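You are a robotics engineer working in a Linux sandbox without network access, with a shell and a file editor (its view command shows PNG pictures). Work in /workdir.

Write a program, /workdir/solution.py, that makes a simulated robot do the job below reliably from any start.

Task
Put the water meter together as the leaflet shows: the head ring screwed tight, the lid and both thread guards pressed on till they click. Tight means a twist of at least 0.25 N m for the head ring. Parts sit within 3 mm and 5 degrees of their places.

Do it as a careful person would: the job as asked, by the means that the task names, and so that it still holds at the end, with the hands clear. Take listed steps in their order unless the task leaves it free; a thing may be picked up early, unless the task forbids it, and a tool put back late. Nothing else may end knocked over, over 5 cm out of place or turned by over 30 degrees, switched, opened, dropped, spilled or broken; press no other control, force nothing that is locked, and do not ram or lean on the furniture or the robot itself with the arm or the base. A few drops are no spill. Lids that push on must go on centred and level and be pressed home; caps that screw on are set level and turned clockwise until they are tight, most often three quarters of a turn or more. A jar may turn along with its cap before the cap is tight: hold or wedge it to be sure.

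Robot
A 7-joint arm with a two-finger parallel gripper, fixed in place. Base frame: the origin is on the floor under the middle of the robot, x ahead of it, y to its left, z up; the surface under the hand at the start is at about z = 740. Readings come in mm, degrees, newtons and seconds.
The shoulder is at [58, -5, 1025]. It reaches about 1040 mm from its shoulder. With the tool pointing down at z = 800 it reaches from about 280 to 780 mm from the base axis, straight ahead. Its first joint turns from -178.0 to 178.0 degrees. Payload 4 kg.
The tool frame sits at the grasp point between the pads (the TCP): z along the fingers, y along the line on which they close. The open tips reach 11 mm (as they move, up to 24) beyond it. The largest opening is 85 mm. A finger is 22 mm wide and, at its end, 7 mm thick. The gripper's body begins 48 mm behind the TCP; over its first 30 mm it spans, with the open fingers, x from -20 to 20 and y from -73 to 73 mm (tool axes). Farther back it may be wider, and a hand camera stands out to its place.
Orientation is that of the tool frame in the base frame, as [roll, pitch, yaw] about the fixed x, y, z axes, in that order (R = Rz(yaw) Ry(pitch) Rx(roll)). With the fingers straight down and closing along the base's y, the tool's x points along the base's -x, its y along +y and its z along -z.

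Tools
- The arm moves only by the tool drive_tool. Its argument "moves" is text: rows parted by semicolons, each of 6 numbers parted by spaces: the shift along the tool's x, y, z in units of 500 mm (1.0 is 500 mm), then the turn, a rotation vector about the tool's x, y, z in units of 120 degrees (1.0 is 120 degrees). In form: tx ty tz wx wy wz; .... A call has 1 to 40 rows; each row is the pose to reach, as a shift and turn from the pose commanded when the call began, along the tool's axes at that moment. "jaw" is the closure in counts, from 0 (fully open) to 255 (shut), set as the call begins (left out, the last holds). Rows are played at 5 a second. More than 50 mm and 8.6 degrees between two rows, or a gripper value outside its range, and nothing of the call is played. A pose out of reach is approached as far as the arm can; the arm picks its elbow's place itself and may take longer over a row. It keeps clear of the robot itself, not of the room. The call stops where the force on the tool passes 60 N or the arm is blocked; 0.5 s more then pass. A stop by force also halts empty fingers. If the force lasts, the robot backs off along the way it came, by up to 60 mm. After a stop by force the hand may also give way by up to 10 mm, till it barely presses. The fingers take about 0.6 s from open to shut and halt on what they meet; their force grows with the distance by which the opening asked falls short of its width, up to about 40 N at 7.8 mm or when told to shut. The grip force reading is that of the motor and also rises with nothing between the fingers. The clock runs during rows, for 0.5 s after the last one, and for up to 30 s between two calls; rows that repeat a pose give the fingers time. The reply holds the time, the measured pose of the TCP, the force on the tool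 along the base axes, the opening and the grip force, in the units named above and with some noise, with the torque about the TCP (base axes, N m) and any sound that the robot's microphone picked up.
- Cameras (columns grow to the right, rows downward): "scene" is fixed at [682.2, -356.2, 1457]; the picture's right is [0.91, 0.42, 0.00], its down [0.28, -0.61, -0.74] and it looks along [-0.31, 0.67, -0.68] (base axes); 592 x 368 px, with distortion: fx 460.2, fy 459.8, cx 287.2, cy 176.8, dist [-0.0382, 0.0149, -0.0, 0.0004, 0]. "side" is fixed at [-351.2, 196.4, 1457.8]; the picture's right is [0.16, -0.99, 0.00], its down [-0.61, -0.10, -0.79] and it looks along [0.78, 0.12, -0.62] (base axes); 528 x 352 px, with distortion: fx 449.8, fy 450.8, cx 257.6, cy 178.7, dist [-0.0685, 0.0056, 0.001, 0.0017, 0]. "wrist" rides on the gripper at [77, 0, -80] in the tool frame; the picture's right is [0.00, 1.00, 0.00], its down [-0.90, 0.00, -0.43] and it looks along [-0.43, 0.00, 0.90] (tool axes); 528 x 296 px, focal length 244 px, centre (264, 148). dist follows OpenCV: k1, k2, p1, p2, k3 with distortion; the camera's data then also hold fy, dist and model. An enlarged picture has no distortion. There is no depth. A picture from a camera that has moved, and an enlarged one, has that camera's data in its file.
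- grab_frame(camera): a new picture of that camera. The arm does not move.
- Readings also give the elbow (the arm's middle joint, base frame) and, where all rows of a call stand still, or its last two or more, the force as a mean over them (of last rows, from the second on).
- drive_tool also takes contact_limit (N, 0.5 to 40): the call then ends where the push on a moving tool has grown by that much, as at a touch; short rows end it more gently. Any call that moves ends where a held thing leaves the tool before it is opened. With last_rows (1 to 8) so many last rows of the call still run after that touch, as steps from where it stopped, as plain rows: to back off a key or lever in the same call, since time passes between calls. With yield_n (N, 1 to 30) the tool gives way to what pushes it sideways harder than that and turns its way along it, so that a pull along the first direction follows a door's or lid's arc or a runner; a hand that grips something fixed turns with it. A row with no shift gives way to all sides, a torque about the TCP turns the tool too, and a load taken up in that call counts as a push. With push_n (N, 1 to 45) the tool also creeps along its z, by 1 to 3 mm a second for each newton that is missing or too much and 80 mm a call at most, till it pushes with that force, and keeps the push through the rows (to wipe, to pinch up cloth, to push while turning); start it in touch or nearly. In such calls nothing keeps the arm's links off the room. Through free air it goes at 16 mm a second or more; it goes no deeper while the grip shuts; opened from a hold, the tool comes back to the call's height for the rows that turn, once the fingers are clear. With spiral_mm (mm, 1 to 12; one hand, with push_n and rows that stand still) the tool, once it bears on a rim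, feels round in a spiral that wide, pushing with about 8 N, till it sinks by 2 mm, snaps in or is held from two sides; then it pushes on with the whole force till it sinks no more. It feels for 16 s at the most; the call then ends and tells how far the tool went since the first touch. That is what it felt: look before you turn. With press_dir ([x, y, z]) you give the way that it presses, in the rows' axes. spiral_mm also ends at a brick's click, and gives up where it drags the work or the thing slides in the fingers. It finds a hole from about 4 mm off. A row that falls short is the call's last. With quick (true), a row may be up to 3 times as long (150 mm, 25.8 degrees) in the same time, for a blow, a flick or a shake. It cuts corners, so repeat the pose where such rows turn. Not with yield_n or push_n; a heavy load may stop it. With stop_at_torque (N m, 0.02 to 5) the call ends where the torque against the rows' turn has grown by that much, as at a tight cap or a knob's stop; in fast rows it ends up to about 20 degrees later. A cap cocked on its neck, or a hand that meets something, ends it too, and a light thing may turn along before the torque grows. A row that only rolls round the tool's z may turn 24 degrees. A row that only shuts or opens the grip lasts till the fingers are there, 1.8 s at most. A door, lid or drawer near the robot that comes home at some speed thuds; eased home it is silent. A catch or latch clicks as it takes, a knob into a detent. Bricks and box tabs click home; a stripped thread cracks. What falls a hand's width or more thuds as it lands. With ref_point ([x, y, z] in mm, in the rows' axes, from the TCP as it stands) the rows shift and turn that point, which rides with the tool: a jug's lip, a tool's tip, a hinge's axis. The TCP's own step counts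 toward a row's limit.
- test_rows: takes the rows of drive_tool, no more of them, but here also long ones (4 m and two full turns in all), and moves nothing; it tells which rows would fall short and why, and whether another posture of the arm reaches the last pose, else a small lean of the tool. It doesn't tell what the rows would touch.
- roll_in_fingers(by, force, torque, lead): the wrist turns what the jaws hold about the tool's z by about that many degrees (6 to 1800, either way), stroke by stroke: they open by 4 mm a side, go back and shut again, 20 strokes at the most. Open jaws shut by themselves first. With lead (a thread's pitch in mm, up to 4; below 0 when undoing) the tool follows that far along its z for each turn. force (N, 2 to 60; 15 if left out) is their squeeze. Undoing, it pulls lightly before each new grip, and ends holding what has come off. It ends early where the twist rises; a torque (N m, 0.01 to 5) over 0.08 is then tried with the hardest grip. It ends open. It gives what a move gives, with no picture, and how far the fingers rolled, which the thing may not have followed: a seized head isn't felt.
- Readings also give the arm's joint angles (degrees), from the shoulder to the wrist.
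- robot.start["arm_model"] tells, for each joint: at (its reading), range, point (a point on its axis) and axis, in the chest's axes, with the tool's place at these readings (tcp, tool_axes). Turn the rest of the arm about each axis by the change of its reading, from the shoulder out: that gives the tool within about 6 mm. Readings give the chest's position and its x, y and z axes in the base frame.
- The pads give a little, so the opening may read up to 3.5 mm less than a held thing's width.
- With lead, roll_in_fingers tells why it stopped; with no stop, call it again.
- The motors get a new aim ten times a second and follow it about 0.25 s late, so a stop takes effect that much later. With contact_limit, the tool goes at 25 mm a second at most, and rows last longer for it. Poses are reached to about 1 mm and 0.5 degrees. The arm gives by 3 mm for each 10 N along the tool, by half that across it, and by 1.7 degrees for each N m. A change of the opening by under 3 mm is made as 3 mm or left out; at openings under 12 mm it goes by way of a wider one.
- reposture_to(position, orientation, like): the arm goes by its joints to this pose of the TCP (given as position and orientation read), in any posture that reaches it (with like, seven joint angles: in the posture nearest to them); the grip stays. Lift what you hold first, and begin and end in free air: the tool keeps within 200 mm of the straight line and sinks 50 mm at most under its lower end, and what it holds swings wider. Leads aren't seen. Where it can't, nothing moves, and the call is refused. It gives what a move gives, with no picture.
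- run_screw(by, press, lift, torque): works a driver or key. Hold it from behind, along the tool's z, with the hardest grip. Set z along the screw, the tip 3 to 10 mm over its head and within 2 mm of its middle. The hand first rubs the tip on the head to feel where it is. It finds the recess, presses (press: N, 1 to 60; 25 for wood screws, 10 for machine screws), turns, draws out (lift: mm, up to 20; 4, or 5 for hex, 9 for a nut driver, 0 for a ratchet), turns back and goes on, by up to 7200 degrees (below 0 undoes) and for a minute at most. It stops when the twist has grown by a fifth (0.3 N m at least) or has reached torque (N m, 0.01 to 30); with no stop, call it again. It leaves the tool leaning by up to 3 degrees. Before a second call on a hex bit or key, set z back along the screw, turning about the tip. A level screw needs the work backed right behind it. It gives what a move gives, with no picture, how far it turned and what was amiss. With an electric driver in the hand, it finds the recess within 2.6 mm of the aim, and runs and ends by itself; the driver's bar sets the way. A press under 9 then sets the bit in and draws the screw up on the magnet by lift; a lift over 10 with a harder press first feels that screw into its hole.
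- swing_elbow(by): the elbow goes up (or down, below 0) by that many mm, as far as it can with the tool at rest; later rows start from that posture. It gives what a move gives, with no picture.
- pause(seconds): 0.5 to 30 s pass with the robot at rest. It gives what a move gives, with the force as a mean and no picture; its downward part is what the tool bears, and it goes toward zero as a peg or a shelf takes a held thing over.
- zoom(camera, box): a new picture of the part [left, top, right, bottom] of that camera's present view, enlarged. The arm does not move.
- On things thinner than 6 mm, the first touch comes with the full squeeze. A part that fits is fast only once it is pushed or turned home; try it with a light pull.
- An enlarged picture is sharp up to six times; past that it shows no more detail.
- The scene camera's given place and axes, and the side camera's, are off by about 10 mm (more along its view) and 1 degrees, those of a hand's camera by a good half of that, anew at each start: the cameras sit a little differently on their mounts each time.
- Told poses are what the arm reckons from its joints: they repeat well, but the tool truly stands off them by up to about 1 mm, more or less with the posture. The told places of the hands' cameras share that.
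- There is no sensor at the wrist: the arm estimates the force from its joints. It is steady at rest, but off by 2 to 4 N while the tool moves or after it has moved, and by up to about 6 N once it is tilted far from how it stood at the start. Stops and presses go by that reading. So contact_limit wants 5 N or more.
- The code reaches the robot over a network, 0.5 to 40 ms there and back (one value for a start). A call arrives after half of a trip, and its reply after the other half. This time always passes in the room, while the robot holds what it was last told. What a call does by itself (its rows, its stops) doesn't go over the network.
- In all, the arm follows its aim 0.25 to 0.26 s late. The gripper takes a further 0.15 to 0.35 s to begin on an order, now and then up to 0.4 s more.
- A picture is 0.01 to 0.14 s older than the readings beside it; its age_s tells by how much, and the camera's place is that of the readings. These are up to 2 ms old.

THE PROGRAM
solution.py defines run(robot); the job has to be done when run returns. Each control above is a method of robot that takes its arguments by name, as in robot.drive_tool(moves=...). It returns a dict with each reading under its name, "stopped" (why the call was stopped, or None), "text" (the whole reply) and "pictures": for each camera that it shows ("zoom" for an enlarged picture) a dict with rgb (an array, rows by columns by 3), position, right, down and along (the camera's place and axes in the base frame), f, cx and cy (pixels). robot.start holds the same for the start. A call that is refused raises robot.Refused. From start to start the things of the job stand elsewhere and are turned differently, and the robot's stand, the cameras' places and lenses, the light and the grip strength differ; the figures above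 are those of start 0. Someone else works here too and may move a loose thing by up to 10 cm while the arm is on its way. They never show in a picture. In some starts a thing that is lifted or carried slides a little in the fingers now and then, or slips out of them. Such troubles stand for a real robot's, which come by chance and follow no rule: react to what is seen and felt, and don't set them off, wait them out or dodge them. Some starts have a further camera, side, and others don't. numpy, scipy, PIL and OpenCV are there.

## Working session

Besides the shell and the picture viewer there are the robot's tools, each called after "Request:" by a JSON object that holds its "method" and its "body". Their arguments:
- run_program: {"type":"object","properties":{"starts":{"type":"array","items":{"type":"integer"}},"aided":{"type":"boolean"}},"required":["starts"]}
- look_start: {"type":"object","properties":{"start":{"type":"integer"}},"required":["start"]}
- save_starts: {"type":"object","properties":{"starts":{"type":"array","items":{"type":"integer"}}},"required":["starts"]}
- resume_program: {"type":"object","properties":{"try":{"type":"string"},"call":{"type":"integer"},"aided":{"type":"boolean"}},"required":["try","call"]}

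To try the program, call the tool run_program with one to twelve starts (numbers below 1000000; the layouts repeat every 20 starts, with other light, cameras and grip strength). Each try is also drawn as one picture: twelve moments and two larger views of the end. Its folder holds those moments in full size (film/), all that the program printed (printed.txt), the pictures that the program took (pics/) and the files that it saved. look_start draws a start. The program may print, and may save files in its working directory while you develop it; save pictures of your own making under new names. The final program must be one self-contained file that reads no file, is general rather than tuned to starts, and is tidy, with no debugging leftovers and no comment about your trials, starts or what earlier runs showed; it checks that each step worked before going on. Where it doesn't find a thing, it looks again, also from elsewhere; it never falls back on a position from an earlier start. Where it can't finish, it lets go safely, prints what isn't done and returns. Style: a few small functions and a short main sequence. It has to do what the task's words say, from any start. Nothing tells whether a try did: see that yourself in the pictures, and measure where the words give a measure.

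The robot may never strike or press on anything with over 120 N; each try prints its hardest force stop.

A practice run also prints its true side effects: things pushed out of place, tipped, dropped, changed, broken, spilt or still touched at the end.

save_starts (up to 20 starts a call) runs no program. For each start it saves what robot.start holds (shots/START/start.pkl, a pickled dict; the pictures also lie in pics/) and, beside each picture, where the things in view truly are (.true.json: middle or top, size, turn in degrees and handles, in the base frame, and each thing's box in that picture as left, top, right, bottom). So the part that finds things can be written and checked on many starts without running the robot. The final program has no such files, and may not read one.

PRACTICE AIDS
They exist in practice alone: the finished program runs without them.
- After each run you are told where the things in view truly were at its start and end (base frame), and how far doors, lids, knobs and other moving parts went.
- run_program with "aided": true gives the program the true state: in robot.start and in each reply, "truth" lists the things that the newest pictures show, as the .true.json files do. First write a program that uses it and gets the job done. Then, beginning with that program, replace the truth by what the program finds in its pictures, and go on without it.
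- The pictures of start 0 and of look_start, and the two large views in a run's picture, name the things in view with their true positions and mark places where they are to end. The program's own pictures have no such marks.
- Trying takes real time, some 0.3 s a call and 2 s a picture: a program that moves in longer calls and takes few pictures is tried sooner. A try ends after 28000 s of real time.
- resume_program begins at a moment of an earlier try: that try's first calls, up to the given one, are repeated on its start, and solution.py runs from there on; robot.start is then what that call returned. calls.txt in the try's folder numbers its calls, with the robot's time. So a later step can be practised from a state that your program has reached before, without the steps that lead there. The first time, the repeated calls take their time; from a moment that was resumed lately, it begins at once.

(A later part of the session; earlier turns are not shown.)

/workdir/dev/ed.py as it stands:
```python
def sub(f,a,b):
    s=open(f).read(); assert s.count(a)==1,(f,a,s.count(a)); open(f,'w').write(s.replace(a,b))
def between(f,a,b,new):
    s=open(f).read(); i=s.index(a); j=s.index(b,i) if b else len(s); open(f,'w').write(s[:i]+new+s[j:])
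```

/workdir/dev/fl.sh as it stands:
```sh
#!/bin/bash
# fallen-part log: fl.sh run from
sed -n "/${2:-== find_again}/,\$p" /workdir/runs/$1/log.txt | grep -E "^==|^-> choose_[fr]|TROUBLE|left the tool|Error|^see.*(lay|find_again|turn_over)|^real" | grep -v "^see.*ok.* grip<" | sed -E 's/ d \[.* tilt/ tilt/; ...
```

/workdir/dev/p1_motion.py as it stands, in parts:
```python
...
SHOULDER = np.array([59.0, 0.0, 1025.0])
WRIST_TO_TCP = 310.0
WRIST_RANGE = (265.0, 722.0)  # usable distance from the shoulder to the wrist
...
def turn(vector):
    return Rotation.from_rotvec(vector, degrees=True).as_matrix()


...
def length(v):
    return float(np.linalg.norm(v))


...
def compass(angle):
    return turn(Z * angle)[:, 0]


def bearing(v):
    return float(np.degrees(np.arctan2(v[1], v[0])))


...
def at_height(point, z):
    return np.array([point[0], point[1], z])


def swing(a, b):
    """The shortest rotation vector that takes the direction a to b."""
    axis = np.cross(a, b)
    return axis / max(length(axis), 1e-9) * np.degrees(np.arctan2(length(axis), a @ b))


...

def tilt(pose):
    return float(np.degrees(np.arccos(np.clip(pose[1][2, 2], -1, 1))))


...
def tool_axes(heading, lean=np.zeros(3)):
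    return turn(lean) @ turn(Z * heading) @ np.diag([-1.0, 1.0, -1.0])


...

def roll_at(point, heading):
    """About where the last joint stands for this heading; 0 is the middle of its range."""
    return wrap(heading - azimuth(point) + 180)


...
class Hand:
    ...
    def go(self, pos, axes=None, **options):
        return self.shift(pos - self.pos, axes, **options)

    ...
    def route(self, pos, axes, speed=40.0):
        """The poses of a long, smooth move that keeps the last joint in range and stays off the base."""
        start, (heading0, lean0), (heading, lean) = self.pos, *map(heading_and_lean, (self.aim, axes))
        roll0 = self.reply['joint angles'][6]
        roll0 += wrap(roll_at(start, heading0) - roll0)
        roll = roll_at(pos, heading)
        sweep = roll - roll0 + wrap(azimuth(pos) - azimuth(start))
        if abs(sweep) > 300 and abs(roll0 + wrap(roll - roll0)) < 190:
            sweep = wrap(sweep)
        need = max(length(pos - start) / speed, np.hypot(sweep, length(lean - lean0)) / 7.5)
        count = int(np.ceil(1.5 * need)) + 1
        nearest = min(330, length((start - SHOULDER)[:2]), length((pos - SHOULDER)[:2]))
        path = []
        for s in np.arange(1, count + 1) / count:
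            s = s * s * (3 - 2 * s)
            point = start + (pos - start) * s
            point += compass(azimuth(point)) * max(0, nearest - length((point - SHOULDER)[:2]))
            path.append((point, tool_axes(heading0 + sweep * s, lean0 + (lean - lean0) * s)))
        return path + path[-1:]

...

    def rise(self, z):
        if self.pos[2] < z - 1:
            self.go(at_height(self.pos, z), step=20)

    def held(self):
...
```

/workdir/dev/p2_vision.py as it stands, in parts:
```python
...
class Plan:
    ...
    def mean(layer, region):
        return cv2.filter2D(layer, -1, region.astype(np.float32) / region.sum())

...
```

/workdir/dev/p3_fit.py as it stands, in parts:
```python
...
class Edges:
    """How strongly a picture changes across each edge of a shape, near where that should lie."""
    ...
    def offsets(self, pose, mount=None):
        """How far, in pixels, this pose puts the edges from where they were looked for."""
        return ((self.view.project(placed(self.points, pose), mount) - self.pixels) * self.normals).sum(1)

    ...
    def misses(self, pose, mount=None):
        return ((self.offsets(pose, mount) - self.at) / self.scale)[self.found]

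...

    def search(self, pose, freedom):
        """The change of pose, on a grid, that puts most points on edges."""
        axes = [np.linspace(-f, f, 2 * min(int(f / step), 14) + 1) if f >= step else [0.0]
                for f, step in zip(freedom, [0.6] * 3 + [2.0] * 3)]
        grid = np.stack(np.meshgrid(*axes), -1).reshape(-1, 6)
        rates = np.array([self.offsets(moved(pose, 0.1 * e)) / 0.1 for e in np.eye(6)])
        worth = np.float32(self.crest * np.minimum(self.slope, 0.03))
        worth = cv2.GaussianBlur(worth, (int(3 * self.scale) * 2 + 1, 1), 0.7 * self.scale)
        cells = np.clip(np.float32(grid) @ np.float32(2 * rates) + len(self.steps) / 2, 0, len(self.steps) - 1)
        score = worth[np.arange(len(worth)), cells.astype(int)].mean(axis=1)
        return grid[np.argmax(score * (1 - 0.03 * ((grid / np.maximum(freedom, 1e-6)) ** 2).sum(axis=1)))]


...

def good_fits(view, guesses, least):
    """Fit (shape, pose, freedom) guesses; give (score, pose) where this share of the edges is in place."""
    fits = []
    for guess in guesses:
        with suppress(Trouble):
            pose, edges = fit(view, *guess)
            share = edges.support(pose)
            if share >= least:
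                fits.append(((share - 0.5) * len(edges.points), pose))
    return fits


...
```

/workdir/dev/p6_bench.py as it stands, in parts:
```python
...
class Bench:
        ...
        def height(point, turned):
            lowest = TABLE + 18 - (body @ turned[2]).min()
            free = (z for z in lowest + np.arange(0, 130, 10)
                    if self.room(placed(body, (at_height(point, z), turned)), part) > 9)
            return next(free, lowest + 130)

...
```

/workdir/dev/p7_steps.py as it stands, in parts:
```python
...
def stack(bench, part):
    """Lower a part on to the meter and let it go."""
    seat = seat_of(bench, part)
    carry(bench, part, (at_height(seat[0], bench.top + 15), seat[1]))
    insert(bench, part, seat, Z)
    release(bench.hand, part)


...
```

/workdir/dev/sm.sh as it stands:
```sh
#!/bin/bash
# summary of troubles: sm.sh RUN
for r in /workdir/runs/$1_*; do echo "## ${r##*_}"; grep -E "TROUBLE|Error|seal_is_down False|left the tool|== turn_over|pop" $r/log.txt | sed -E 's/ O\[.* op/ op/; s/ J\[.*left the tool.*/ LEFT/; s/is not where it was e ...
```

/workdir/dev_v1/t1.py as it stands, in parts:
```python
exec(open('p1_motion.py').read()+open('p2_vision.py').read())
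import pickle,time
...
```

```bash
cd /workdir/dev; ./sm.sh 031; ./fl.sh 031_start17; echo; ./fl.sh 031_start18; ls ../runs | tail -12; ls ../runs/031_start17
```

```text
## start11
-> seal_is_down False
TROUBLE the dial lid NOT THERE grip
TROUBLE the arm did not reach its place follow<skim<carry<stack
TROUBLE the arm did not reach its place follow<travel<move<put_back
## start13
## start15
-> seal_is_down False
## start16
## start17
  #103 t120.8  r3 P[95.9, 419.2, 815.6] op7.9 g0.1 LEFT
  #194 t251.5  r20 P[459.3, 273.0, 802.0] op0.0 g32.6 LEFT
TROUBLE the head ring NOT THERE see_held
  #272 t375.9  r20 P[417.1, 187.4, 814.6] op46.4 g0.0 LEFT
  #290 t401.8  r19 P[415.0, 235.4, 814.9] op46.4 g0.1 LEFT
TROUBLE the head ring is nowhere to be seen find_again
## start18
TROUBLE that is not the housing see_housing<calibrate<find_housing
  #197 t259.4  r7 P[377.1, 528.2, 901.7] op47.2 g0.0 LEFT
== turn_over head ring # 204
TROUBLE the head ring is out of reach roomiest<choose_fallen_grasp<turn_over
== turn_over head ring # 212
TROUBLE the head ring is out of reach roomiest<choose_fallen_grasp<turn_over
== turn_over head ring # 220
TROUBLE the head ring is out of reach roomiest<choose_fallen_grasp<turn_over
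== turn_over head ring # 228
TROUBLE the head ring is out of reach roomiest<choose_fallen_grasp<turn_over
== turn_over head ring # 236
TROUBLE the head ring is out of reach roomiest<choose_fallen_grasp<turn_over
== turn_over head ring # 243
TROUBLE the head ring is out of reach roomiest<choose_fallen_grasp<turn_over
## start19
## start6
TROUBLE the arm did not reach its place follow<skim<carry<stack
TROUBLE the arm did not reach its place follow<travel<move<put_back
== find_again impeller # 104
see#108 ok impeller sv [ 98 423 763] tilt 0 sup .8 ('T', [99, 423, 763], 0)
see#110 ok impeller find_again [ 98 422 763] tilt 0 sup .88 ('T', [99, 423, 763], 0)
== fit_part impeller # 110
== fit_part bearing plate # 132
== fit_part dial register # 157
== fit_part seal ring # 181
 #194 t251 r20 P[459, 273, 802] op0 g32 LEFT
TROUBLE a part slipped out of the fingers play
== find_again seal ring # 195
see#199 ok seal ring sv [413 246 743] tilt 0 sup .71 ('T', [414, 246, 742], 0)
see#202 ok seal ring find_again [413 246 744 ] tilt 0 sup .76 ('T', [414, 246, 742], 0)
== fit_part seal ring # 202
== fit_part head ring # 235
TROUBLE the head ring is not where it was expected see_held
== find_again head ring # 254
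see#259 ok head ring sv [415 118 771] tilt 0 sup .92 ('T', [416, 120, 771], 0)
see#261 ok head ring find_again [416 118 771] tilt 0 sup .93 ('T', [416, 120, 771], 0)
== fit_part head ring # 261
 #272 t375 r20 P[417, 187, 814] op46 g0 LEFT
TROUBLE a part slipped out of the fingers play
== find_again head ring # 273
see#277 ok head ring sv [414 146 771] tilt 0 sup .89 ('T', [415, 147, 771], 0)
see#279 ok head ring find_again [415 146 771] tilt 0 sup .85 ('T', [415, 147, 771], 0)
== fit_part head ring # 279
 #290 t401 r19 P[415, 235, 814] op46 g0 LEFT
TROUBLE a part slipped out of the fingers play
== find_again head ring # 291
see#295 no head ring sv [427 206 767] tilt 95 sup .27 ('T', [430, 206, 778], 16)
see#298 no head ring sv [427 205 766] tilt 95 sup .25 ('T', [430, 206, 778], 16)
see#301 no head ring sv [432 203 767] tilt 95 sup .25 ('T', [430, 206, 778], 16)
see#302 no head ring sv [447 321 767] tilt 94 sup .26 ('T', [430, 206, 778], 16)
see#305 no head ring sv [433 206 766] tilt 95 sup .25 ('T', [430, 206, 778], 16)
see#308 no head ring sv [431 193 766] tilt 95 sup .3 ('T', [430, 206, 778], 16)
see#309 no head ring sv [ 32 648 767] tilt 95 sup .14 ('T', [430, 206, 778], 16)
see#312 no head ring sv [ 34 643 766] tilt 95 sup .17 ('T', [430, 206, 778], 16)
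see#315 no head ring sv [424 200 766] tilt 94 sup .26 ('T', [430, 206, 778], 16)
see#318 no head ring sv [426 207 767 ] tilt 95 sup .3 ('T', [430, 206, 778], 16)
see#321 no head ring sv [433 206 771 ] tilt 0 sup .25 ('T', [430, 206, 778], 16)
see#322 no head ring sv [827 -73 767] tilt 95 sup .31 ('T', [430, 206, 778], 16)
see#325 no head ring sv [425 199 767] tilt 95 sup .28 ('T', [430, 206, 778], 16)
TROUBLE the head ring is nowhere to be seen find_again
real 347 cpu 43

== find_again head ring # 198
see#201 ok head ring sv [401 609 767] tilt 95 sup .55 ('T', [402, 610, 768], 95)
see#204 ok head ring find_again [402 610 767] tilt 95 sup .59 ('T', [402, 610, 768], 95)
== turn_over head ring # 204
TROUBLE the head ring is out of reach roomiest
== find_again head ring # 205
see#209 ok head ring sv [401 609 767] tilt 95 sup .59 ('T', [402, 610, 768], 95)
see#212 ok head ring find_again [401 609 767] tilt 95 sup .56 ('T', [402, 610, 768], 95)
== turn_over head ring # 212
TROUBLE the head ring is out of reach roomiest
== find_again head ring # 213
see#217 ok head ring sv [401 609 767] tilt 95 sup .55 ('T', [402, 610, 768], 95)
see#220 ok head ring find_again [401 610 767] tilt 95 sup .61 ('T', [402, 610, 768], 95)
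== turn_over head ring # 220
TROUBLE the head ring is out of reach roomiest
== find_again head ring # 221
see#225 ok head ring sv [401 609 767] tilt 95 sup .53 ('T', [402, 610, 768], 95)
see#228 ok head ring find_again [401 609 767] tilt 95 sup .59 ('T', [402, 610, 768], 95)
== turn_over head ring # 228
TROUBLE the head ring is out of reach roomiest
== find_again head ring # 229
see#233 ok head ring sv [401 609 767] tilt 95 sup .58 ('T', [402, 610, 768], 95)
see#236 ok head ring find_again [401 609 767] tilt 95 sup .58 ('T', [402, 610, 768], 95)
== turn_over head ring # 236
TROUBLE the head ring is out of reach roomiest
== find_again head ring # 237
see#240 ok head ring sv [401 609 767] tilt 95 sup .55 ('T', [402, 610, 768], 95)
see#243 ok head ring find_again [401 609 767 ] tilt 95 sup .58 ('T', [402, 610, 768], 95)
== turn_over head ring # 243
TROUBLE the head ring is out of reach roomiest
real 241 cpu 29
029_start5
030_start3
030_start4
030_start5
031_start11
031_start13
031_start15
031_start16
031_start17
031_start18
031_start19
031_start6
calls.txt
data.pkl
film
film.png
log.txt
pics
printed.txt
solution.py
```

View /workdir/runs/031_start17/film.png

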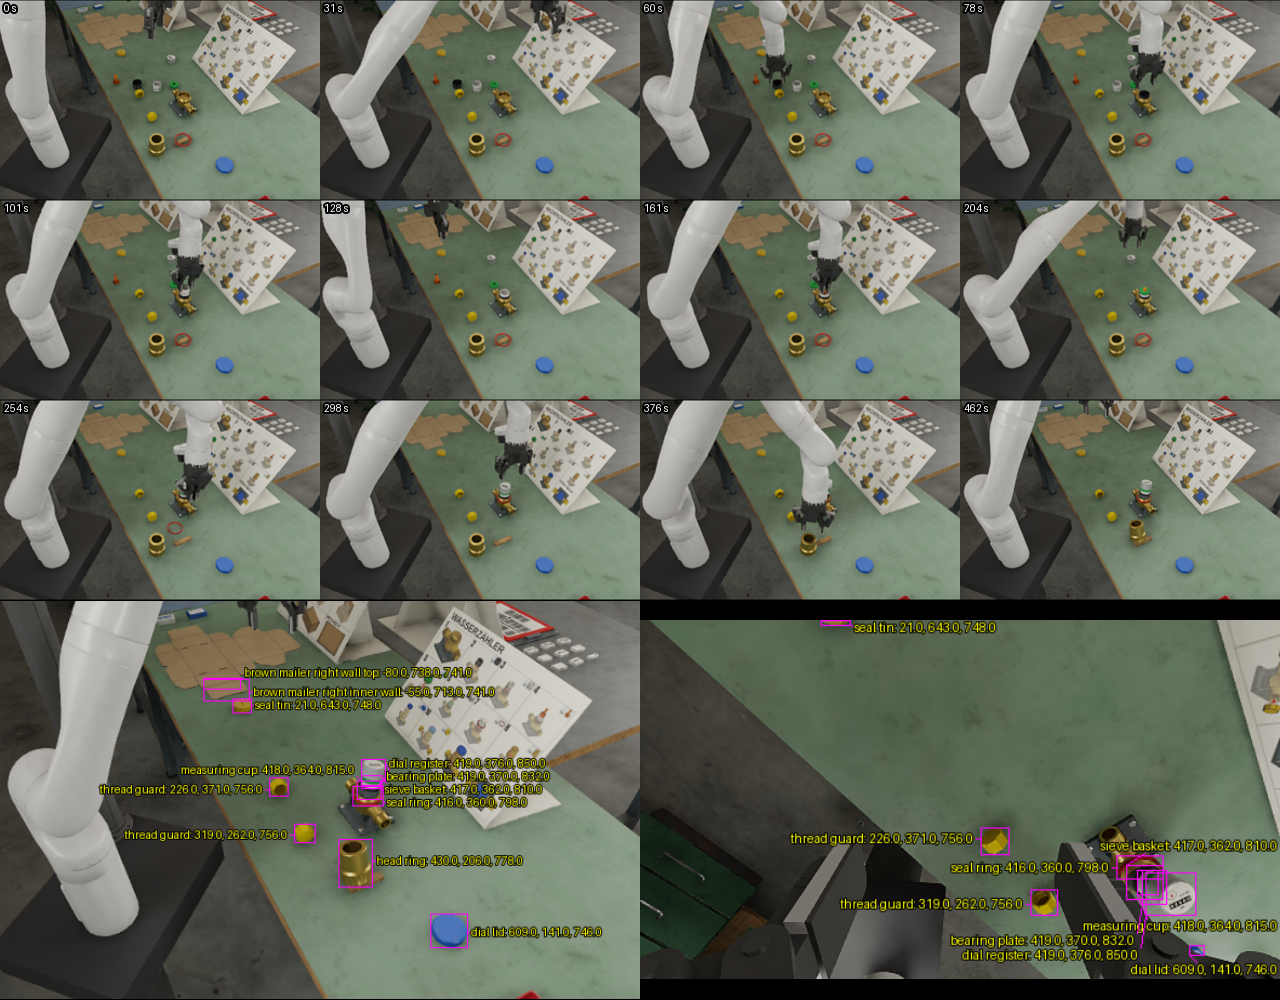

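```bash
cd /workdir/dev; sed -n '/== fit_part head ring # 235/,/== find_again head ring # 291/p' ../runs/031_start17/log.txt | grep -v -E "zoom|grab_frame" | sed -E 's/ M\[[^]]*\]//; s/ J\[[^]]*\]//' | cut -c1-210
```

```text
== fit_part head ring # 235
-> choose_grasp (array([375.73, 132.61, 797.16]), 'head', -110, 'pitch', 0)
  #236 t317.3 {'jaw': 64} r1 P[417.1, 359.7, 889.4] O[-180.0, 0.2, 134.8] F[0.6, 0.5, 0.7] op63.5 g0.1 mean force: [0.81, 0.47, 0.79]
  #237 t318.3  r2 P[417.1, 359.6, 901.3] O[179.9, 0.2, 134.8] F[1.8, 2.4, -1.3] op63.5 g0.1
  #238 t321.8  r15 P[376.0, 132.7, 900.0] O[179.9, -0.2, 70.3] F[1.7, 1.8, 0.0] op63.5 g0.1
  #239 t323.1  r4 P[376.3, 133.1, 866.6] O[-180.0, -0.2, 69.8] F[0.4, 0.9, 1.4] op63.5 g0.0
see#240 ok head ring grip<pick [378.48 131.74 771.82] d [-0.12  2.88  0.12] rot [-0. -0. -0.] tilt 0.0 sup 0.92 col True ('T', [378.0, 132.0, 771.0], 0)
  #241 t325.2 {'contact_limit': 6} r4 P[378.0, 132.3, 836.5] O[-180.0, -0.2, 69.8] F[1.2, 0.4, 2.3] op63.5 g0.1
see#242 ok head ring grip<pick [378.31 132.15 772.13] d [-0.33 -0.3   0.31] rot [ 0. -0. -0.] tilt 0.0 sup 0.94 col True ('T', [378.0, 132.0, 771.0], 0)
  #243 t327.6 {'contact_limit': 6} r4 P[377.7, 131.6, 797.6] O[-179.9, -0.2, 69.9] F[0.6, 0.5, 2.1] op63.5 g0.1
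see#244 ok head ring grip<pick [378.32 132.67 772.39] d [-0.5  -0.16  0.26] rot [-0. -0. -0.] tilt 0.0 sup 0.96 col True ('T', [378.0, 132.0, 771.0], 0)
  #245 t329.0 {'jaw': 115} r1 P[378.0, 131.5, 797.6] O[-180.0, -0.2, 69.8] F[0.5, 1.1, 2.0] op49.1 g17.8 mean force: [0.76, 0.63, 1.99]
  #246 t330.8  r3 P[377.8, 131.7, 815.4] O[-180.0, -0.2, 69.8] F[1.1, 1.5, -0.7] op49.7 g21.7
  #247 t335.4  r20 P[400.5, 255.6, 814.5] O[-179.8, -0.3, 134.4] F[-0.5, -0.1, 0.7] op49.7 g20.8
  #248 t337.3  r7 P[400.5, 255.8, 931.3] O[-179.8, -0.1, 134.3] F[1.0, 1.1, -3.1] op49.7 g21.1
  #249 t339.4  r8 P[418.7, 358.6, 930.9] O[-179.9, 0.0, 134.7] F[1.5, -1.2, -1.3] op49.7 g21.4
TROUBLE the head ring is not where it was expected see_held
see#250 NO head ring see_held<align<insert [415.77 361.31 907.79] d [1.7  0.03 2.44] rot [ 0.18 -8.3   0.  ] tilt 8.5 sup 0.28 col True ('T', [426.0, 350.0, 892.0], 24)
  #251 t342.5  r12 P[376.7, 133.0, 931.7] O[-179.6, -0.1, 179.9] F[0.8, 2.5, -1.6] op49.7 g21.7
  #252 t344.8  r9 P[379.0, 133.4, 816.9] O[-179.6, 0.3, 179.9] F[1.7, -0.2, 12.3] op49.7 g21.3
  #253 t346.2 {'contact_limit': 6} r10 P[379.4, 133.4, 811.1] O[-179.6, 0.3, 179.8] F[0.1, 1.5, -1.7] op49.1 g21.0 stopped in row 4: the force on the tool changed by as much as was asked; the commanded pose now
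  #254 t347.3 {'jaw': 72} r1 P[379.5, 133.5, 811.4] O[-179.6, 0.4, 179.8] F[0.7, 0.8, 0.2] op61.2 g0.1 mean force: [0.55, 0.96, -0.52]
== find_again head ring # 254
  #255 t349.1  r6 P[378.5, 133.7, 900.4] O[-179.5, 0.4, 179.8] F[0.3, 2.0, -0.5] op61.2 g0.1
  #256 t352.8  r15 P[398.4, 152.3, 942.5] O[179.9, 0.2, 108.7] F[0.7, 0.5, -0.5] op61.2 g0.0
  #257 t356.3  r15 P[415.2, 168.9, 979.8] O[-180.0, -0.1, 44.6] F[0.2, 0.8, -0.6] op61.2 g0.1
see#259 ok head ring measure_loose<note_parts<survey<find_again [415.92 118.41 771.55] d [-1.33 -3.51  0.05] rot [-0. -0.  0.] tilt 0.0 sup 0.92 col True ('T', [416.0, 120.0, 771.0], 0)
  #260 t360.2  r9 P[419.6, 137.8, 901.0] O[-179.8, 0.1, 78.4] F[1.1, 0.6, 1.6] op61.2 g0.0
see#261 ok head ring measure_loose<find_again [416.07 118.99 771.62] d [0.16 0.59 0.12] rot [-0. -0. -0.] tilt 0.0 sup 0.93 col True ('T', [416.0, 120.0, 771.0], 0)
== fit_part head ring # 261
-> choose_grasp (array([416.07, 118.99, 797.09]), 'head', -120, 'pitch', 0)
  #262 t363.1 {'jaw': 64} r1 P[419.7, 137.8, 901.2] O[-179.8, 0.1, 78.4] F[1.1, 0.7, 1.6] op64.1 g0.1 mean force: [1.06, 0.71, 1.72]
  #263 t364.8  r6 P[415.2, 119.1, 900.0] O[180.0, -0.1, 60.0] F[1.3, 1.7, 0.5] op64.1 g0.0
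  #264 t366.1  r4 P[416.3, 118.5, 867.2] O[180.0, -0.1, 60.0] F[0.4, 1.5, 2.0] op64.1 g0.0
see#265 ok head ring grip<pick [416.21 119.4  771.82] d [-0.42 -0.08  0.2 ] rot [ 0. -0.  0.] tilt 0.0 sup 0.94 col True ('T', [416.0, 120.0, 771.0], 0)
  #266 t368.2 {'contact_limit': 6} r4 P[416.7, 119.6, 835.9] O[180.0, -0.2, 60.0] F[1.0, 0.6, 2.2] op64.1 g0.1
see#267 ok head ring grip<pick [415.84 119.61 772.05] d [ 0.   -0.42  0.22] rot [ 0. -0.  0.] tilt 0.0 sup 0.94 col True ('T', [416.0, 120.0, 771.0], 0)
  #268 t370.5 {'contact_limit': 6} r4 P[416.4, 119.9, 798.2] O[-179.9, -0.2, 60.0] F[0.0, 0.9, 2.1] op64.1 g0.1
see#269 ok head ring grip<pick [416.15 119.98 772.14] d [-0.48  0.08  0.09] rot [-0. -0. -0.] tilt 0.0 sup 0.97 col False ('T', [416.0, 120.0, 771.0], 0)
  #270 t372.0 {'jaw': 115} r1 P[416.5, 119.9, 798.1] O[-179.9, -0.2, 60.0] F[0.1, 1.0, 2.0] op48.4 g17.3 mean force: [0.18, 0.93, 2.25]
  #271 t373.6  r3 P[415.5, 119.7, 817.6] O[-179.9, 0.0, 60.1] F[0.6, 0.7, -0.6] op48.4 g21.3
  #272 t375.9  r20 P[417.1, 187.4, 814.6] O[180.0, 0.1, 97.0] F[0.8, -0.2, -0.3] op46.4 g0.0 stopped in row 10: the held thing left the tool; the commanded pose is now the measured one
TROUBLE a part slipped out of the fingers play<follow<skim<carry<stack
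  #273 t377.1 {'jaw': 80} r1 P[417.1, 187.4, 814.4] O[180.0, 0.1, 96.9] F[0.9, -0.5, -0.1] op58.3 g0.0 mean force: [0.9, -0.49, -0.08]
== find_again head ring # 273
  #274 t378.8  r6 P[417.3, 187.3, 901.2] O[180.0, 0.1, 96.9] F[0.2, 1.1, -1.6] op58.3 g0.1
  #275 t381.9  r13 P[452.9, 222.3, 979.7] O[-179.9, 0.0, 44.8] F[0.1, 0.5, -1.2] op58.3 g0.1
see#277 ok head ring measure_loose<note_parts<survey<find_again [414.66 146.15 771.65] d [-4.59 -7.76  0.15] rot [-0. -0.  0.] tilt 0.0 sup 0.89 col True ('T', [415.0, 147.0, 771.0], 0)
  #278 t386.1  r10 P[416.8, 166.9, 901.4] O[-179.9, 0.1, 82.4] F[0.7, 2.1, 1.6] op58.3 g0.1
see#279 ok head ring measure_loose<find_again [415.38 146.38 771.74] d [0.72 0.22 0.24] rot [-0. -0. -0.] tilt 0.0 sup 0.85 col True ('T', [415.0, 147.0, 771.0], 0)
== fit_part head ring # 279
-> choose_grasp (array([415.38, 146.38, 797.2 ]), 'head', -110, 'pitch', 0)
  #280 t388.7 {'jaw': 64} r1 P[416.9, 166.9, 901.6] O[180.0, 0.1, 82.4] F[0.8, 2.1, 1.8] op63.5 g0.1 mean force: [0.71, 1.97, 1.68]
  #281 t390.2  r5 P[415.2, 145.6, 900.0] O[-179.9, 0.0, 69.8] F[0.4, 2.1, 0.2] op63.5 g0.1
  #282 t391.6  r4 P[415.1, 146.8, 866.6] O[-179.9, 0.1, 69.9] F[0.6, 0.7, 1.1] op63.5 g0.2
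see#283 ok head ring grip<pick [415.42 146.87 771.84] d [-0.47 -0.13  0.1 ] rot [ 0. -0.  0.] tilt 0.0 sup 0.93 col True ('T', [415.0, 147.0, 771.0], 0)
  #284 t393.6 {'contact_limit': 6} r3 P[415.3, 146.8, 836.6] O[-179.9, 0.0, 69.9] F[0.8, 1.2, 1.2] op63.5 g0.0
see#285 ok head ring grip<pick [415.24 146.93 772.18] d [ 0.   -0.19  0.34] rot [ 0. -0. -0.] tilt 0.0 sup 0.93 col True ('T', [415.0, 147.0, 771.0], 0)
  #286 t396.0 {'contact_limit': 6} r4 P[415.4, 146.8, 797.6] O[-179.8, 0.0, 69.9] F[1.0, 1.1, 1.4] op63.5 g0.0
see#287 ok head ring grip<pick [415.46 147.32 772.39] d [-0.45  0.07  0.21] rot [ 0. -0. -0.] tilt 0.0 sup 0.94 col False ('T', [415.0, 147.0, 771.0], 0)
  #288 t397.4 {'jaw': 115} r1 P[415.6, 146.8, 797.8] O[-179.9, 0.0, 69.9] F[1.3, 1.2, 1.4] op50.0 g17.4 mean force: [1.05, 1.12, 1.3]
  #289 t398.6  r3 P[414.8, 146.7, 815.0] O[-179.8, 0.0, 69.9] F[0.8, 1.3, -3.5] op50.0 g17.0
  #290 t401.8  r19 P[415.0, 235.4, 814.9] O[-179.8, -0.2, 122.6] F[-2.2, 0.6, 1.0] op46.4 g0.1 stopped in row 14: the held thing left the tool; the commanded pose is now the measured one
TROUBLE a part slipped out of the fingers play<follow<skim<carry<stack
  #291 t402.9 {'jaw': 80} r1 P[414.8, 235.3, 815.2] O[-179.9, -0.2, 122.5] F[1.1, 0.9, 0.0] op58.3 g0.1 mean force: [0.69, 0.69, 0.2]
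== find_again head ring # 291
```

```bash
cd /workdir/dev; for s in 6 11; do echo "## $s"; grep -B6 -A8 -m1 "TROUBLE the arm did not reach" ../runs/031_start$s/log.txt | grep -v -E "zoom|grab_frame|^see" | sed -E 's/ M\[[^]]*\]//; s/ F\[[^]]*\]//' | cut -c1-260; grep -E "^-> calibrate" ../runs/031_start$s/log.txt; done; echo; grep -h "see_held" ../runs/0{27,28,31}_*/log.txt | grep "^see" | python3 -c "
import sys,re,numpy as np
for l in sys.stdin:
    m=re.search(r' d \[([^]]*)\] rot \[([^]]*)\]',l); d=np.array(m[1].split(),float); r=np.array(m[2].split(),float)
    if abs(d).max()>2 or abs(r[:2]).max()>5: print(l.split(' see_held')[0],d,r,re.search('sup [0-9.]+',l)[0])
"
```

```text
## 6
  #216 t393.3 {'contact_limit': 6} r3 P[584.4, 533.7, 763.4] O[179.9, -10.0, 60.0] op70.0 g0.1 J[41, 71, -11, 37, 9, 63, 12]
  #218 t394.7 {'jaw': 97} r1 P[584.4, 533.7, 763.6] O[179.9, -10.0, 60.0] op55.6 g18.7 J[41, 71, -11, 37, 9, 63, 12] mean force: [-1.76, 1.26, 1.55]
  #219 t395.9  r3 P[584.3, 533.6, 781.0] O[179.9, -10.0, 60.0] op55.6 g18.9 J[41, 70, -11, 36, 9, 64, 12]
  #220 t398.7  r18 P[586.3, 532.8, 798.5] O[179.9, -8.4, 110.3] op55.6 g19.2 J[42, 83, -14, 3, 7, 91, 67] out of reach, approached as far as the arm can: row 11 (row 11: joint 4 at its end (1 is at the shoulder); short by 6.0 mm and 3.0 degrees)
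TROUBLE the arm did not reach its place follow<skim<carry<stack
  #221 t400.3  r7 P[584.4, 531.5, 833.7] O[179.5, -8.4, 110.3] op55.6 g19.3 J[42, 80, -10, 2, 3, 94, 67] out of reach, approached as far as the arm can: row 3 (row 3: joint 4 at its end (1 is at the shoulder); short by 18.0 mm and 0.0 degrees)
  #222 t401.4  r17 P[583.5, 530.4, 835.7] O[179.2, -8.5, 113.4] op55.6 g18.9 J[42, 81, -10, 1, 3, 95, 70] out of reach, approached as far as the arm can: row 3 (row 3: joint 4 at its end (1 is at the shoulder); short by 4.0 mm and 3.0 degrees)
TROUBLE the arm did not reach its place follow<travel<move<put_back
  #223 t402.6 {'jaw': 53} r1 P[583.5, 530.4, 835.7] O[179.2, -8.5, 113.4] op68.0 g0.1 J[42, 81, -10, 1, 3, 95, 70] mean force: [0.45, 0.23, -0.12]
== find_again dial lid # 223
  #224 t404.1  r5 P[582.3, 529.0, 861.2] O[178.7, -8.4, 113.4] op68.0 g0.0 J[42, 78, -6, 2, -1, 96, 70] out of reach, approached as far as the arm can: row 2 (row 2: joint 4 at its end (1 is at the shoulder); short by 9.0 mm and 0.0 degrees)
  #225 t407.8  r16 P[576.4, 523.0, 984.7] O[179.9, -14.3, 45.1] op68.0 g0.1 J[46, 55, 4, 32, -3, 79, 1]
-> calibrate (array([487.69, 502.03, 740.  ]), -44.96, array([ 1.93,  1.35, -3.85,  0.04, -0.27, -0.01]))
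## 11
  #252 t442.8 {'contact_limit': 6} r3 P[581.4, 590.9, 764.3] O[180.0, -20.2, 79.9] op70.0 g0.1 J[40, 73, -15, 36, 3, 55, 36]
  #254 t444.1 {'jaw': 97} r1 P[581.3, 590.9, 764.2] O[180.0, -20.2, 79.9] op56.3 g18.1 J[40, 73, -15, 36, 3, 55, 36] mean force: [-0.79, -0.82, -0.25]
  #255 t445.3  r3 P[581.2, 590.6, 781.0] O[180.0, -20.2, 79.9] op56.3 g18.3 J[40, 72, -15, 36, 3, 57, 36]
  #256 t447.8  r16 P[561.1, 581.0, 782.8] O[179.9, -18.3, 115.7] op56.3 g18.5 J[42, 85, -20, 2, 3, 87, 73] out of reach, approached as far as the arm can: row 10 (row 10: joint 4 at its end (1 is at the shoulder); short by 1.0 mm and 5.0 degrees)
TROUBLE the arm did not reach its place follow<skim<carry<stack
  #257 t450.0  r7 P[559.1, 579.4, 832.5] O[179.4, -18.2, 115.7] op56.3 g18.0 J[42, 82, -9, 2, -8, 91, 72] out of reach, approached as far as the arm can: row 3 (row 3: joint 4 at its end (1 is at the shoulder); short by 11.0 mm and 0.0 degrees)
  #258 t451.1  r16 P[559.0, 579.1, 833.5] O[179.2, -18.4, 116.6] op56.3 g18.8 J[42, 82, -9, 1, -8, 91, 73] out of reach, approached as far as the arm can: row 2 (row 2: joint 4 at its end (1 is at the shoulder); short by 3.0 mm and 2.0 degrees)
TROUBLE the arm did not reach its place follow<travel<move<put_back
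  #259 t452.2 {'jaw': 51} r1 P[559.0, 579.1, 833.6] O[179.2, -18.4, 116.6] op68.4 g0.0 J[42, 82, -9, 1, -8, 91, 73] mean force: [-2.75, -1.33, -2.36]
== find_again dial lid # 259
  #260 t453.6  r5 P[556.9, 577.3, 859.8] O[178.8, -18.3, 116.6] op68.4 g0.1 J[42, 79, -4, 2, -13, 92, 72] out of reach, approached as far as the arm can: row 2 (row 2: joint 4 at its end (1 is at the shoulder); short by 9.0 mm and 0.0 degrees)
  #261 t457.5  r17 P[549.6, 563.1, 983.6] O[-179.0, -16.3, 45.0] op68.4 g0.0 J[52, 55, 11, 32, -9, 77, -1]
-> calibrate (array([452.02, 537.65, 740.  ]), -44.75, array([-4.38,  1.86, -1.01,  0.57,  0.06, -1.  ]))

see#155 ok seal ring [ 0.32 -0.14  2.99] [ 0.14 -0.44 -0.  ] sup 0.57
see#250 NO head ring [1.7  0.03 2.44] [ 0.18 -8.3   0.  ] sup 0.28
```

```bash
cd /workdir/dev; for r in ../runs/0*; do [ -f $r/log.txt ] && awk -v r=${r##*/} '/^== (fit_part|stack|slip_on_seal|push_on_guard)/{p=$3" "$4} /left the tool/{match($0,/P\[[^]]*\]/); print r, p, $1, $2, substr($0,RSTART,RLENGTH)}' $r/log.txt; done; cat ../runs/031_start17/printed.txt; grep -c . ../runs/031_start17/calls.txt; cat ed.py off.py sf.py t25.py
```

```text
027_start6 impeller # #88 t101.7 P[347.3, 706.9, 896.9]
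028_start10 head ring #201 t267.1 P[619.5, -462.7, 886.5]
028_start13 head ring #178 t226.8 P[465.7, 315.0, 931.8]
028_start14 thread guard #297 t493.1 P[425.4, 423.4, 909.8]
029_start3  #140 t213.3 P[597.6, 207.2, 791.2]
030_start5  #40 t47.3 P[406.1, 46.7, 801.8]
031_start17 impeller # #103 t120.8 P[95.9, 419.2, 815.6]
031_start17 seal ring #194 t251.5 P[459.3, 273.0, 802.0]
031_start17 head ring #272 t375.9 P[417.1, 187.4, 814.6]
031_start17 head ring #290 t401.8 P[415.0, 235.4, 814.9]
031_start18 head ring #197 t259.4 P[377.1, 528.2, 901.7]
Stopped, because the head ring is nowhere to be seen. Not fitted: head ring, dial lid, thread guard, second thread guard
328
def sub(f,a,b):
    s=open(f).read(); assert s.count(a)==1,(f,a,s.count(a)); open(f,'w').write(s.replace(a,b))
def between(f,a,b,new):
    s=open(f).read(); i=s.index(a); j=s.index(b,i) if b else len(s); open(f,'w').write(s[:i]+new+s[j:])
import sys,pickle,glob,time,os
sys.path.insert(0,'/workdir/dev')
exec(''.join(open(f).read() for f in sorted(glob.glob('/workdir/dev/p[0-9]*.py'))))
from mont import montage
np.set_printoptions(precision=2, suppress=True, linewidth=200)
def draw(view,shape,pose,edges=None,sc=1,crop=None):
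    im=cv2.resize(view.rgb[...,::-1],None,fx=sc,fy=sc,interpolation=cv2.INTER_CUBIC)
    pts,_=shape.edges((view.pose()[0]-pose[0])@pose[1])
    px=view.project(placed(pts,pose))
    for p in px: cv2.circle(im,tuple(np.int32(((p+.5)*sc-.5)*16)),12,(0,0,255),-1,cv2.LINE_AA,4)
    if edges is not None:
        for p in (edges.pixels+edges.normals*edges.at[:,None])[edges.found]: cv2.circle(im,tuple(np.int32(((p+.5)*sc-.5)*16)),10,(255,0,0),-1,cv2.LINE_AA,4)
    if crop:
        c=np.int32((px.min(0)+px.max(0))/2*sc); im=cv2.copyMakeBorder(im,crop,crop,crop,crop,0)[c[1]:c[1]+2*crop,c[0]:c[0]+2*crop]
    return im
def load(run):
    d=pickle.load(open(run+'/data.pkl','rb'))
    for p in d['pics']:
        if p['rgb'].ndim<3: p['rgb']=cv2.imdecode(p['rgb'],1)
    return d
def LOG(*a): print(*a)
from off import *
# sf.py run[,run] patterns [cols]
ims=[];lab=[]
for run in sys.argv[1].split(','):
  pat=sys.argv[2].split(',') if len(sys.argv)>2 else ['']
  d=load(glob.glob(f'/workdir/runs/*{run}')[0]); parts={p.name:p.shape for p in PARTS}
  for i,tag,pose in d['fits']:
    n=d['pics'][i]['n']
    if not any((p in tag if not p.isdigit() else int(p)==n) for p in pat): continue
    sh=next((s for n,s in parts.items() if tag.startswith(n)),HOUSING)
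    v=View(d['pics'][i],d['mount']); ims.append(draw(v,sh,pose,crop=150)); lab.append(f"{n} {tag}")
montage(ims[:30],int(sys.argv[3]) if len(sys.argv)>3 else 5,labels=lab)
from off import *
# classify with fallen=True on saved pictures: t25.py runs-glob tagpattern
import re,off
class E:
    def zoom(s,*a): return s.v
rng=np.random.default_rng(0); parts={p.name:p for p in PARTS}; N=0
for run in sorted(glob.glob('/workdir/runs/'+sys.argv[1])):
    d=load(run)
    for i,tag,pose in d['fits']:
        if not re.search(sys.argv[2],tag): continue
        part=next(p for m,p in parts.items() if tag.startswith(m)); pic=d['pics'][i]
        T=[t for t in pic['truth'] if t['name'] in part.name and length(np.array(t['centre'])-part.middle(pose))<25]
        if not T or part is SEAL: continue
        t=T[0]; want=abs(t['tilt']-90) if part in GUARDS else t['tilt']
        e=E(); e.v=View(pic,d['mount']); c=np.array(t['centre'],float)
        pl=spot(e.v,part,c,40); place=pl[0] if pl else c; t0=time.time()
        sc=[]; _f=fit
        def fit(*a,_f=_f):
            p,ed=_f(*a); sc.append((round((ed.support(p)-.5)*len(ed.points)),round(ed.support(p),2),round(tilt(p)),round(bearing(p[1][:,2])))); return p,ed
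        off.fit=fit
        try: p=measure_loose(e,part,place,True); got=tilt(p); err=length(part.middle(p)-c)
        except Trouble: got=err=-99
        fit=off.fit=_f; sc=sc or [(0,0,0,0)]; sc.sort(reverse=True); other=[s for s in sc if abs(s[2]-sc[0][2])>30 or 30<s[2]<150 and abs(wrap(s[3]-sc[0][3]))>40]; N+=1
        if abs(got-want)>10 or want==90 and got>0 and 'sieve' in tag or err>4 or len(sys.argv)>3: print(run[-11:],pic['n'],part.name,'want',want,'got',round(got),round(bearing(p[1][:,2])),'err',round(err,1),'spot',round(length((place-c)[:2])),sc[0],other[:1],round(time.time()-t0,1),flush=True)
print(N)
```

```bash
cd /workdir; cp -r dev dev_v2
cd dev; cat > e1.py <<'E'
from ed import *
f='p1_motion.py'
sub(f,'''def roll_at(point, heading):''','''def reachable(pos, axes):
    """The position, drawn in towards the shoulder as far as the length of the arm requires."""
    wrist = pos - axes[:, 2] * WRIST_TO_TCP - SHOULDER
    most = np.sqrt(max(WRIST_RANGE[1] ** 2 - wrist[2] ** 2, 0))
    return pos - compass(bearing(wrist)) * max(length(wrist[:2]) - most, 0)


def roll_at(point, heading):''')
sub(f,'''            path.append((point, tool_axes(heading0 + sweep * s, lean0 + (lean - lean0) * s)))
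''','''            turned = tool_axes(heading0 + sweep * s, lean0 + (lean - lean0) * s)
            path.append((reachable(point, turned), turned))
''')
sub(f,'''    def rise(self, z):
        if self.pos[2] < z - 1:
            self.go(at_height(self.pos, z), step=20)
''','''    def rise(self, z):
        if self.pos[2] < z - 1:
            self.go(reachable(at_height(self.pos, z), self.aim), step=20)
''')
sub(f,'''def tilt(pose):''','''def nudged(pose, change, height):
    """A pose shifted along its levelled axes and turned about its own, round the point at this height."""
    pos, axes = pose
    turned = axes @ turn(change[3:])
    return pos + turn(swing(axes[:, 2], Z)) @ axes @ change[:3] + height * (axes - turned)[:, 2], turned


def tilt(pose):''')
f='p3_fit.py'
between(f,'    def search(self, pose, freedom):','def good_fits','''    def search(self, pose_after, freedom):
        """The change of pose, on a grid, that puts most points on edges."""
        for coarse in np.arange(1, 6, 0.25):
            counts = np.minimum(freedom / np.repeat([0.6, 2.0], 3) / coarse, 14).astype(int)
            if np.prod(2 * counts + 1) < 90000 / coarse:
                break
        grid = np.stack(np.meshgrid(*[np.arange(-n, n + 1) * f / max(n, 1) for n, f in zip(counts, freedom)]), -1)
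        grid = grid.reshape(-1, 6)
        rates = np.array([self.offsets(pose_after(0.1 * e)) / 0.1 for e in np.eye(6)])
        worth = np.float32(self.crest * np.minimum(self.slope, 0.03))
        blur = self.scale * np.sqrt(coarse)
        worth = cv2.GaussianBlur(worth, (int(3 * blur) * 2 + 1, 1), 0.7 * blur)
        cells = np.clip(np.float32(grid) @ np.float32(2 * rates) + len(self.steps) / 2, 0, len(self.steps) - 1)
        score = worth[np.arange(len(worth)), cells.astype(int)].mean(axis=1)
        return grid[np.argmax(score * (1 - 0.03 * ((grid / freedom) ** 2).sum(axis=1)))]


def fit(view, shape, guess, freedom):
    """Fit a pose within about `freedom` (three shifts, three turns) of the guess."""
    def pose_after(change):
        return nudged(guess, change, shape.height / 2)

    freedom = np.maximum(np.array(freedom, float), 1e-3)
    reach = length(freedom[:3]) + np.radians(freedom[3:].max()) * shape.radius + 1
    change = Edges(view, shape, guess, reach).search(pose_after, freedom)
    for reach in (1.0, 0.6, 0.4):
        edges = Edges(view, shape, pose_after(change), reach)
        soft = reach / 2
        change = least_squares(lambda c: np.r_[soft * np.arctan(edges.misses(pose_after(c)) / soft), c / freedom],
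                               change, x_scale=freedom, max_nfev=12).x
    return pose_after(change), edges


''')
E
python3 e1.py; cat mont.py | head -20; cat t13.py; cat x_4.py; cat state.sh x_res.py
```

```text
import sys,cv2,numpy as np
def montage(ims,cols,out='/workdir/tmp/a.png',scale=1.0,labels=None):
    ims=[cv2.resize(i,None,fx=scale,fy=scale,interpolation=cv2.INTER_CUBIC if scale>1 else cv2.INTER_AREA) if scale!=1 else i.copy() for i in ims]
    h=max(i.shape[0] for i in ims); w=max(i.shape[1] for i in ims)
    rows=(len(ims)+cols-1)//cols
    o=np.zeros((rows*h,cols*w,3),np.uint8)
    for k,i in enumerate(ims):
        if labels: cv2.putText(i,str(labels[k]),(3,14),0,0.5,(0,255,255),1)
        o[k//cols*h:k//cols*h+i.shape[0],k%cols*w:k%cols*w+i.shape[1]]=i
    cv2.imwrite(out,o)
if __name__=='__main__':
    cols=int(sys.argv[1]); sc=float(sys.argv[2]); fs=sys.argv[3:]
    montage([cv2.imread(f) for f in fs],cols,scale=sc,labels=[f.split('/')[-1][:-4] for f in fs])
from off import *
d=load(glob.glob(f'/workdir/runs/*{sys.argv[1]}*')[0]); last=None
for p in d['pics']:
    T=[(t['centre'],t['yaw'],t['tilt']) for t in p['truth'] if t['name']==sys.argv[2]]
    if T and T!=last: print(p['n'],T); last=T
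# experiment: lay parts down / flip them, then stand them up again
PLAN={0:[(GUARD,1),(CUP,2)],1:[(IMPELLER,1),(LID,1),(GUARDS[1],1)],2:[(CUP,1),(IMPELLER,1),(LID,1)]}
def lay(b,part,first):
    hand=b.hand; pose=b.places[part]
    if tilt(pose)<30:
        if part in GUARDS: rests=[(moved(pose,[0,0,0,0,0,s]),bearing(pose[1][:,0])+s) for s in (0,180)]
        else: rests=[(moved(pose,[0,0,0,0,0,s]),bearing(pose[1][:,0])+s) for s in np.arange(0,360,part.shape.period or 20)]
        flat=-90 not in part.falls
        o=[(p,fallen_grasp(part,p,h,pt),0.3*pt) for p,h in rests for pt in range(-45 if flat else -30,1,5)]
        tips=[125,120,115,110] if flat else [-part.falls[0]]
    else:
        h=bearing(pose[1][:,2]); o=[(pose,fallen_grasp(part,pose,h,pt),0.3*pt) for pt in range(-30,1,5)]; tips=[180,170,160,150]
    grip(b,part,*b.roomiest(part,o)[0])
    G['flip']=tilt(pose)>30
    pos,axes=b.choose_rest(part,tips); b.skim(part,pos,axes)
    hand.go(pos + 4 * Z, step=10, contact_limit=6); hand.go(pos, step=2, contact_limit=6)
    place=at_height(part.middle(hand.held()),TABLE); release(hand,part); del b.places[part]
    b.survey([part],first=[place])
    for h in (0,) if part in b.places else ():
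        m=part.middle(b.places[part]); b.move(*vantage(m,azimuth(m)-90+h,130,-20))
        with suppress(Trouble): b.places[part]=measure_loose(b.eye,part,m,True)
_tilt=tilt
def _run(robot):
    global tilt
    k=[t for t in robot.start['truth'] if t['name']=='sieve basket'][0]['centre'][0]
    plan=PLAN[{473:0,318:1,422:2}[int(k)]]
    hand=Hand(robot); b=Bench(hand); b.survey(PARTS)
    cr=Bench.choose_rest
    for part,n in plan:
        try:
            for i in range(n):
                LOG('== lay',part.name,i,robot.n)
                def cr2(s,part,tips):
                    global tilt
                    tilt=lambda p:-_tilt(p)
                    try: return cr(s,part,tips)
                    finally: tilt=_tilt
                Bench.choose_rest=cr2
                lay(b,part,i==0)
            Bench.choose_rest=cr
            LOG('== stand',part.name,robot.n); find_again(b,part)
        except Trouble:
            hand.jaws(min(hand.opening+12,85)); hand.grasp=None; hand.rise(TABLE+150)
#!/bin/bash
python3 - <<F
import pickle,glob,numpy as np
d=pickle.load(open(glob.glob('/workdir/runs/$1*')[0]+'/data.pkl','rb')); H=d['housing']
open('/workdir/dev/x_state.py','w').write('STATE='+repr(dict(mount=d['mount'].tolist(),pos=H[0].tolist(),yaw=float(np.degrees(np.arctan2(H[1][1,0],H[1][0,0])))))+'\n')
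F
def restore(robot,run,top):
    d=pickle.load(open(f'/workdir/runs/{run}/data.pkl','rb')) if 0 else STATE
    hand=Hand(robot)
    if 'wrist' not in robot.start.get('pictures',{}): robot.start['pictures']=robot.grab_frame(camera='wrist')['pictures']
    b=G['bench']=Bench.__new__(Bench); b.hand=hand; b.eye=Eye(hand); b.eye.mount[:]=d['mount']; b.housing=(np.array(d['pos']),turn(Z*d['yaw'])); b.top=TABLE+top; b.places={}
    pos,axes=b.housing; b.back=axes[:,1]*np.sign(axes[:,1]@(pos-SHOULDER)); b.leaflet,b.leaflet_width=(pos+130*b.back,turn((bearing(b.back)-90)*Z)),500
    return b
def tr(b,name,tag=''):
    b.eye.zoom(b.housing[0]+70*Z,55); G['robot'].fits.append((len(G['robot'].pics)-1,'x '+tag,b.housing))
    LOG('TRUE',tag,[(t['centre'],t['tilt']) for t in G['robot'].truth if t['name']==name])
```

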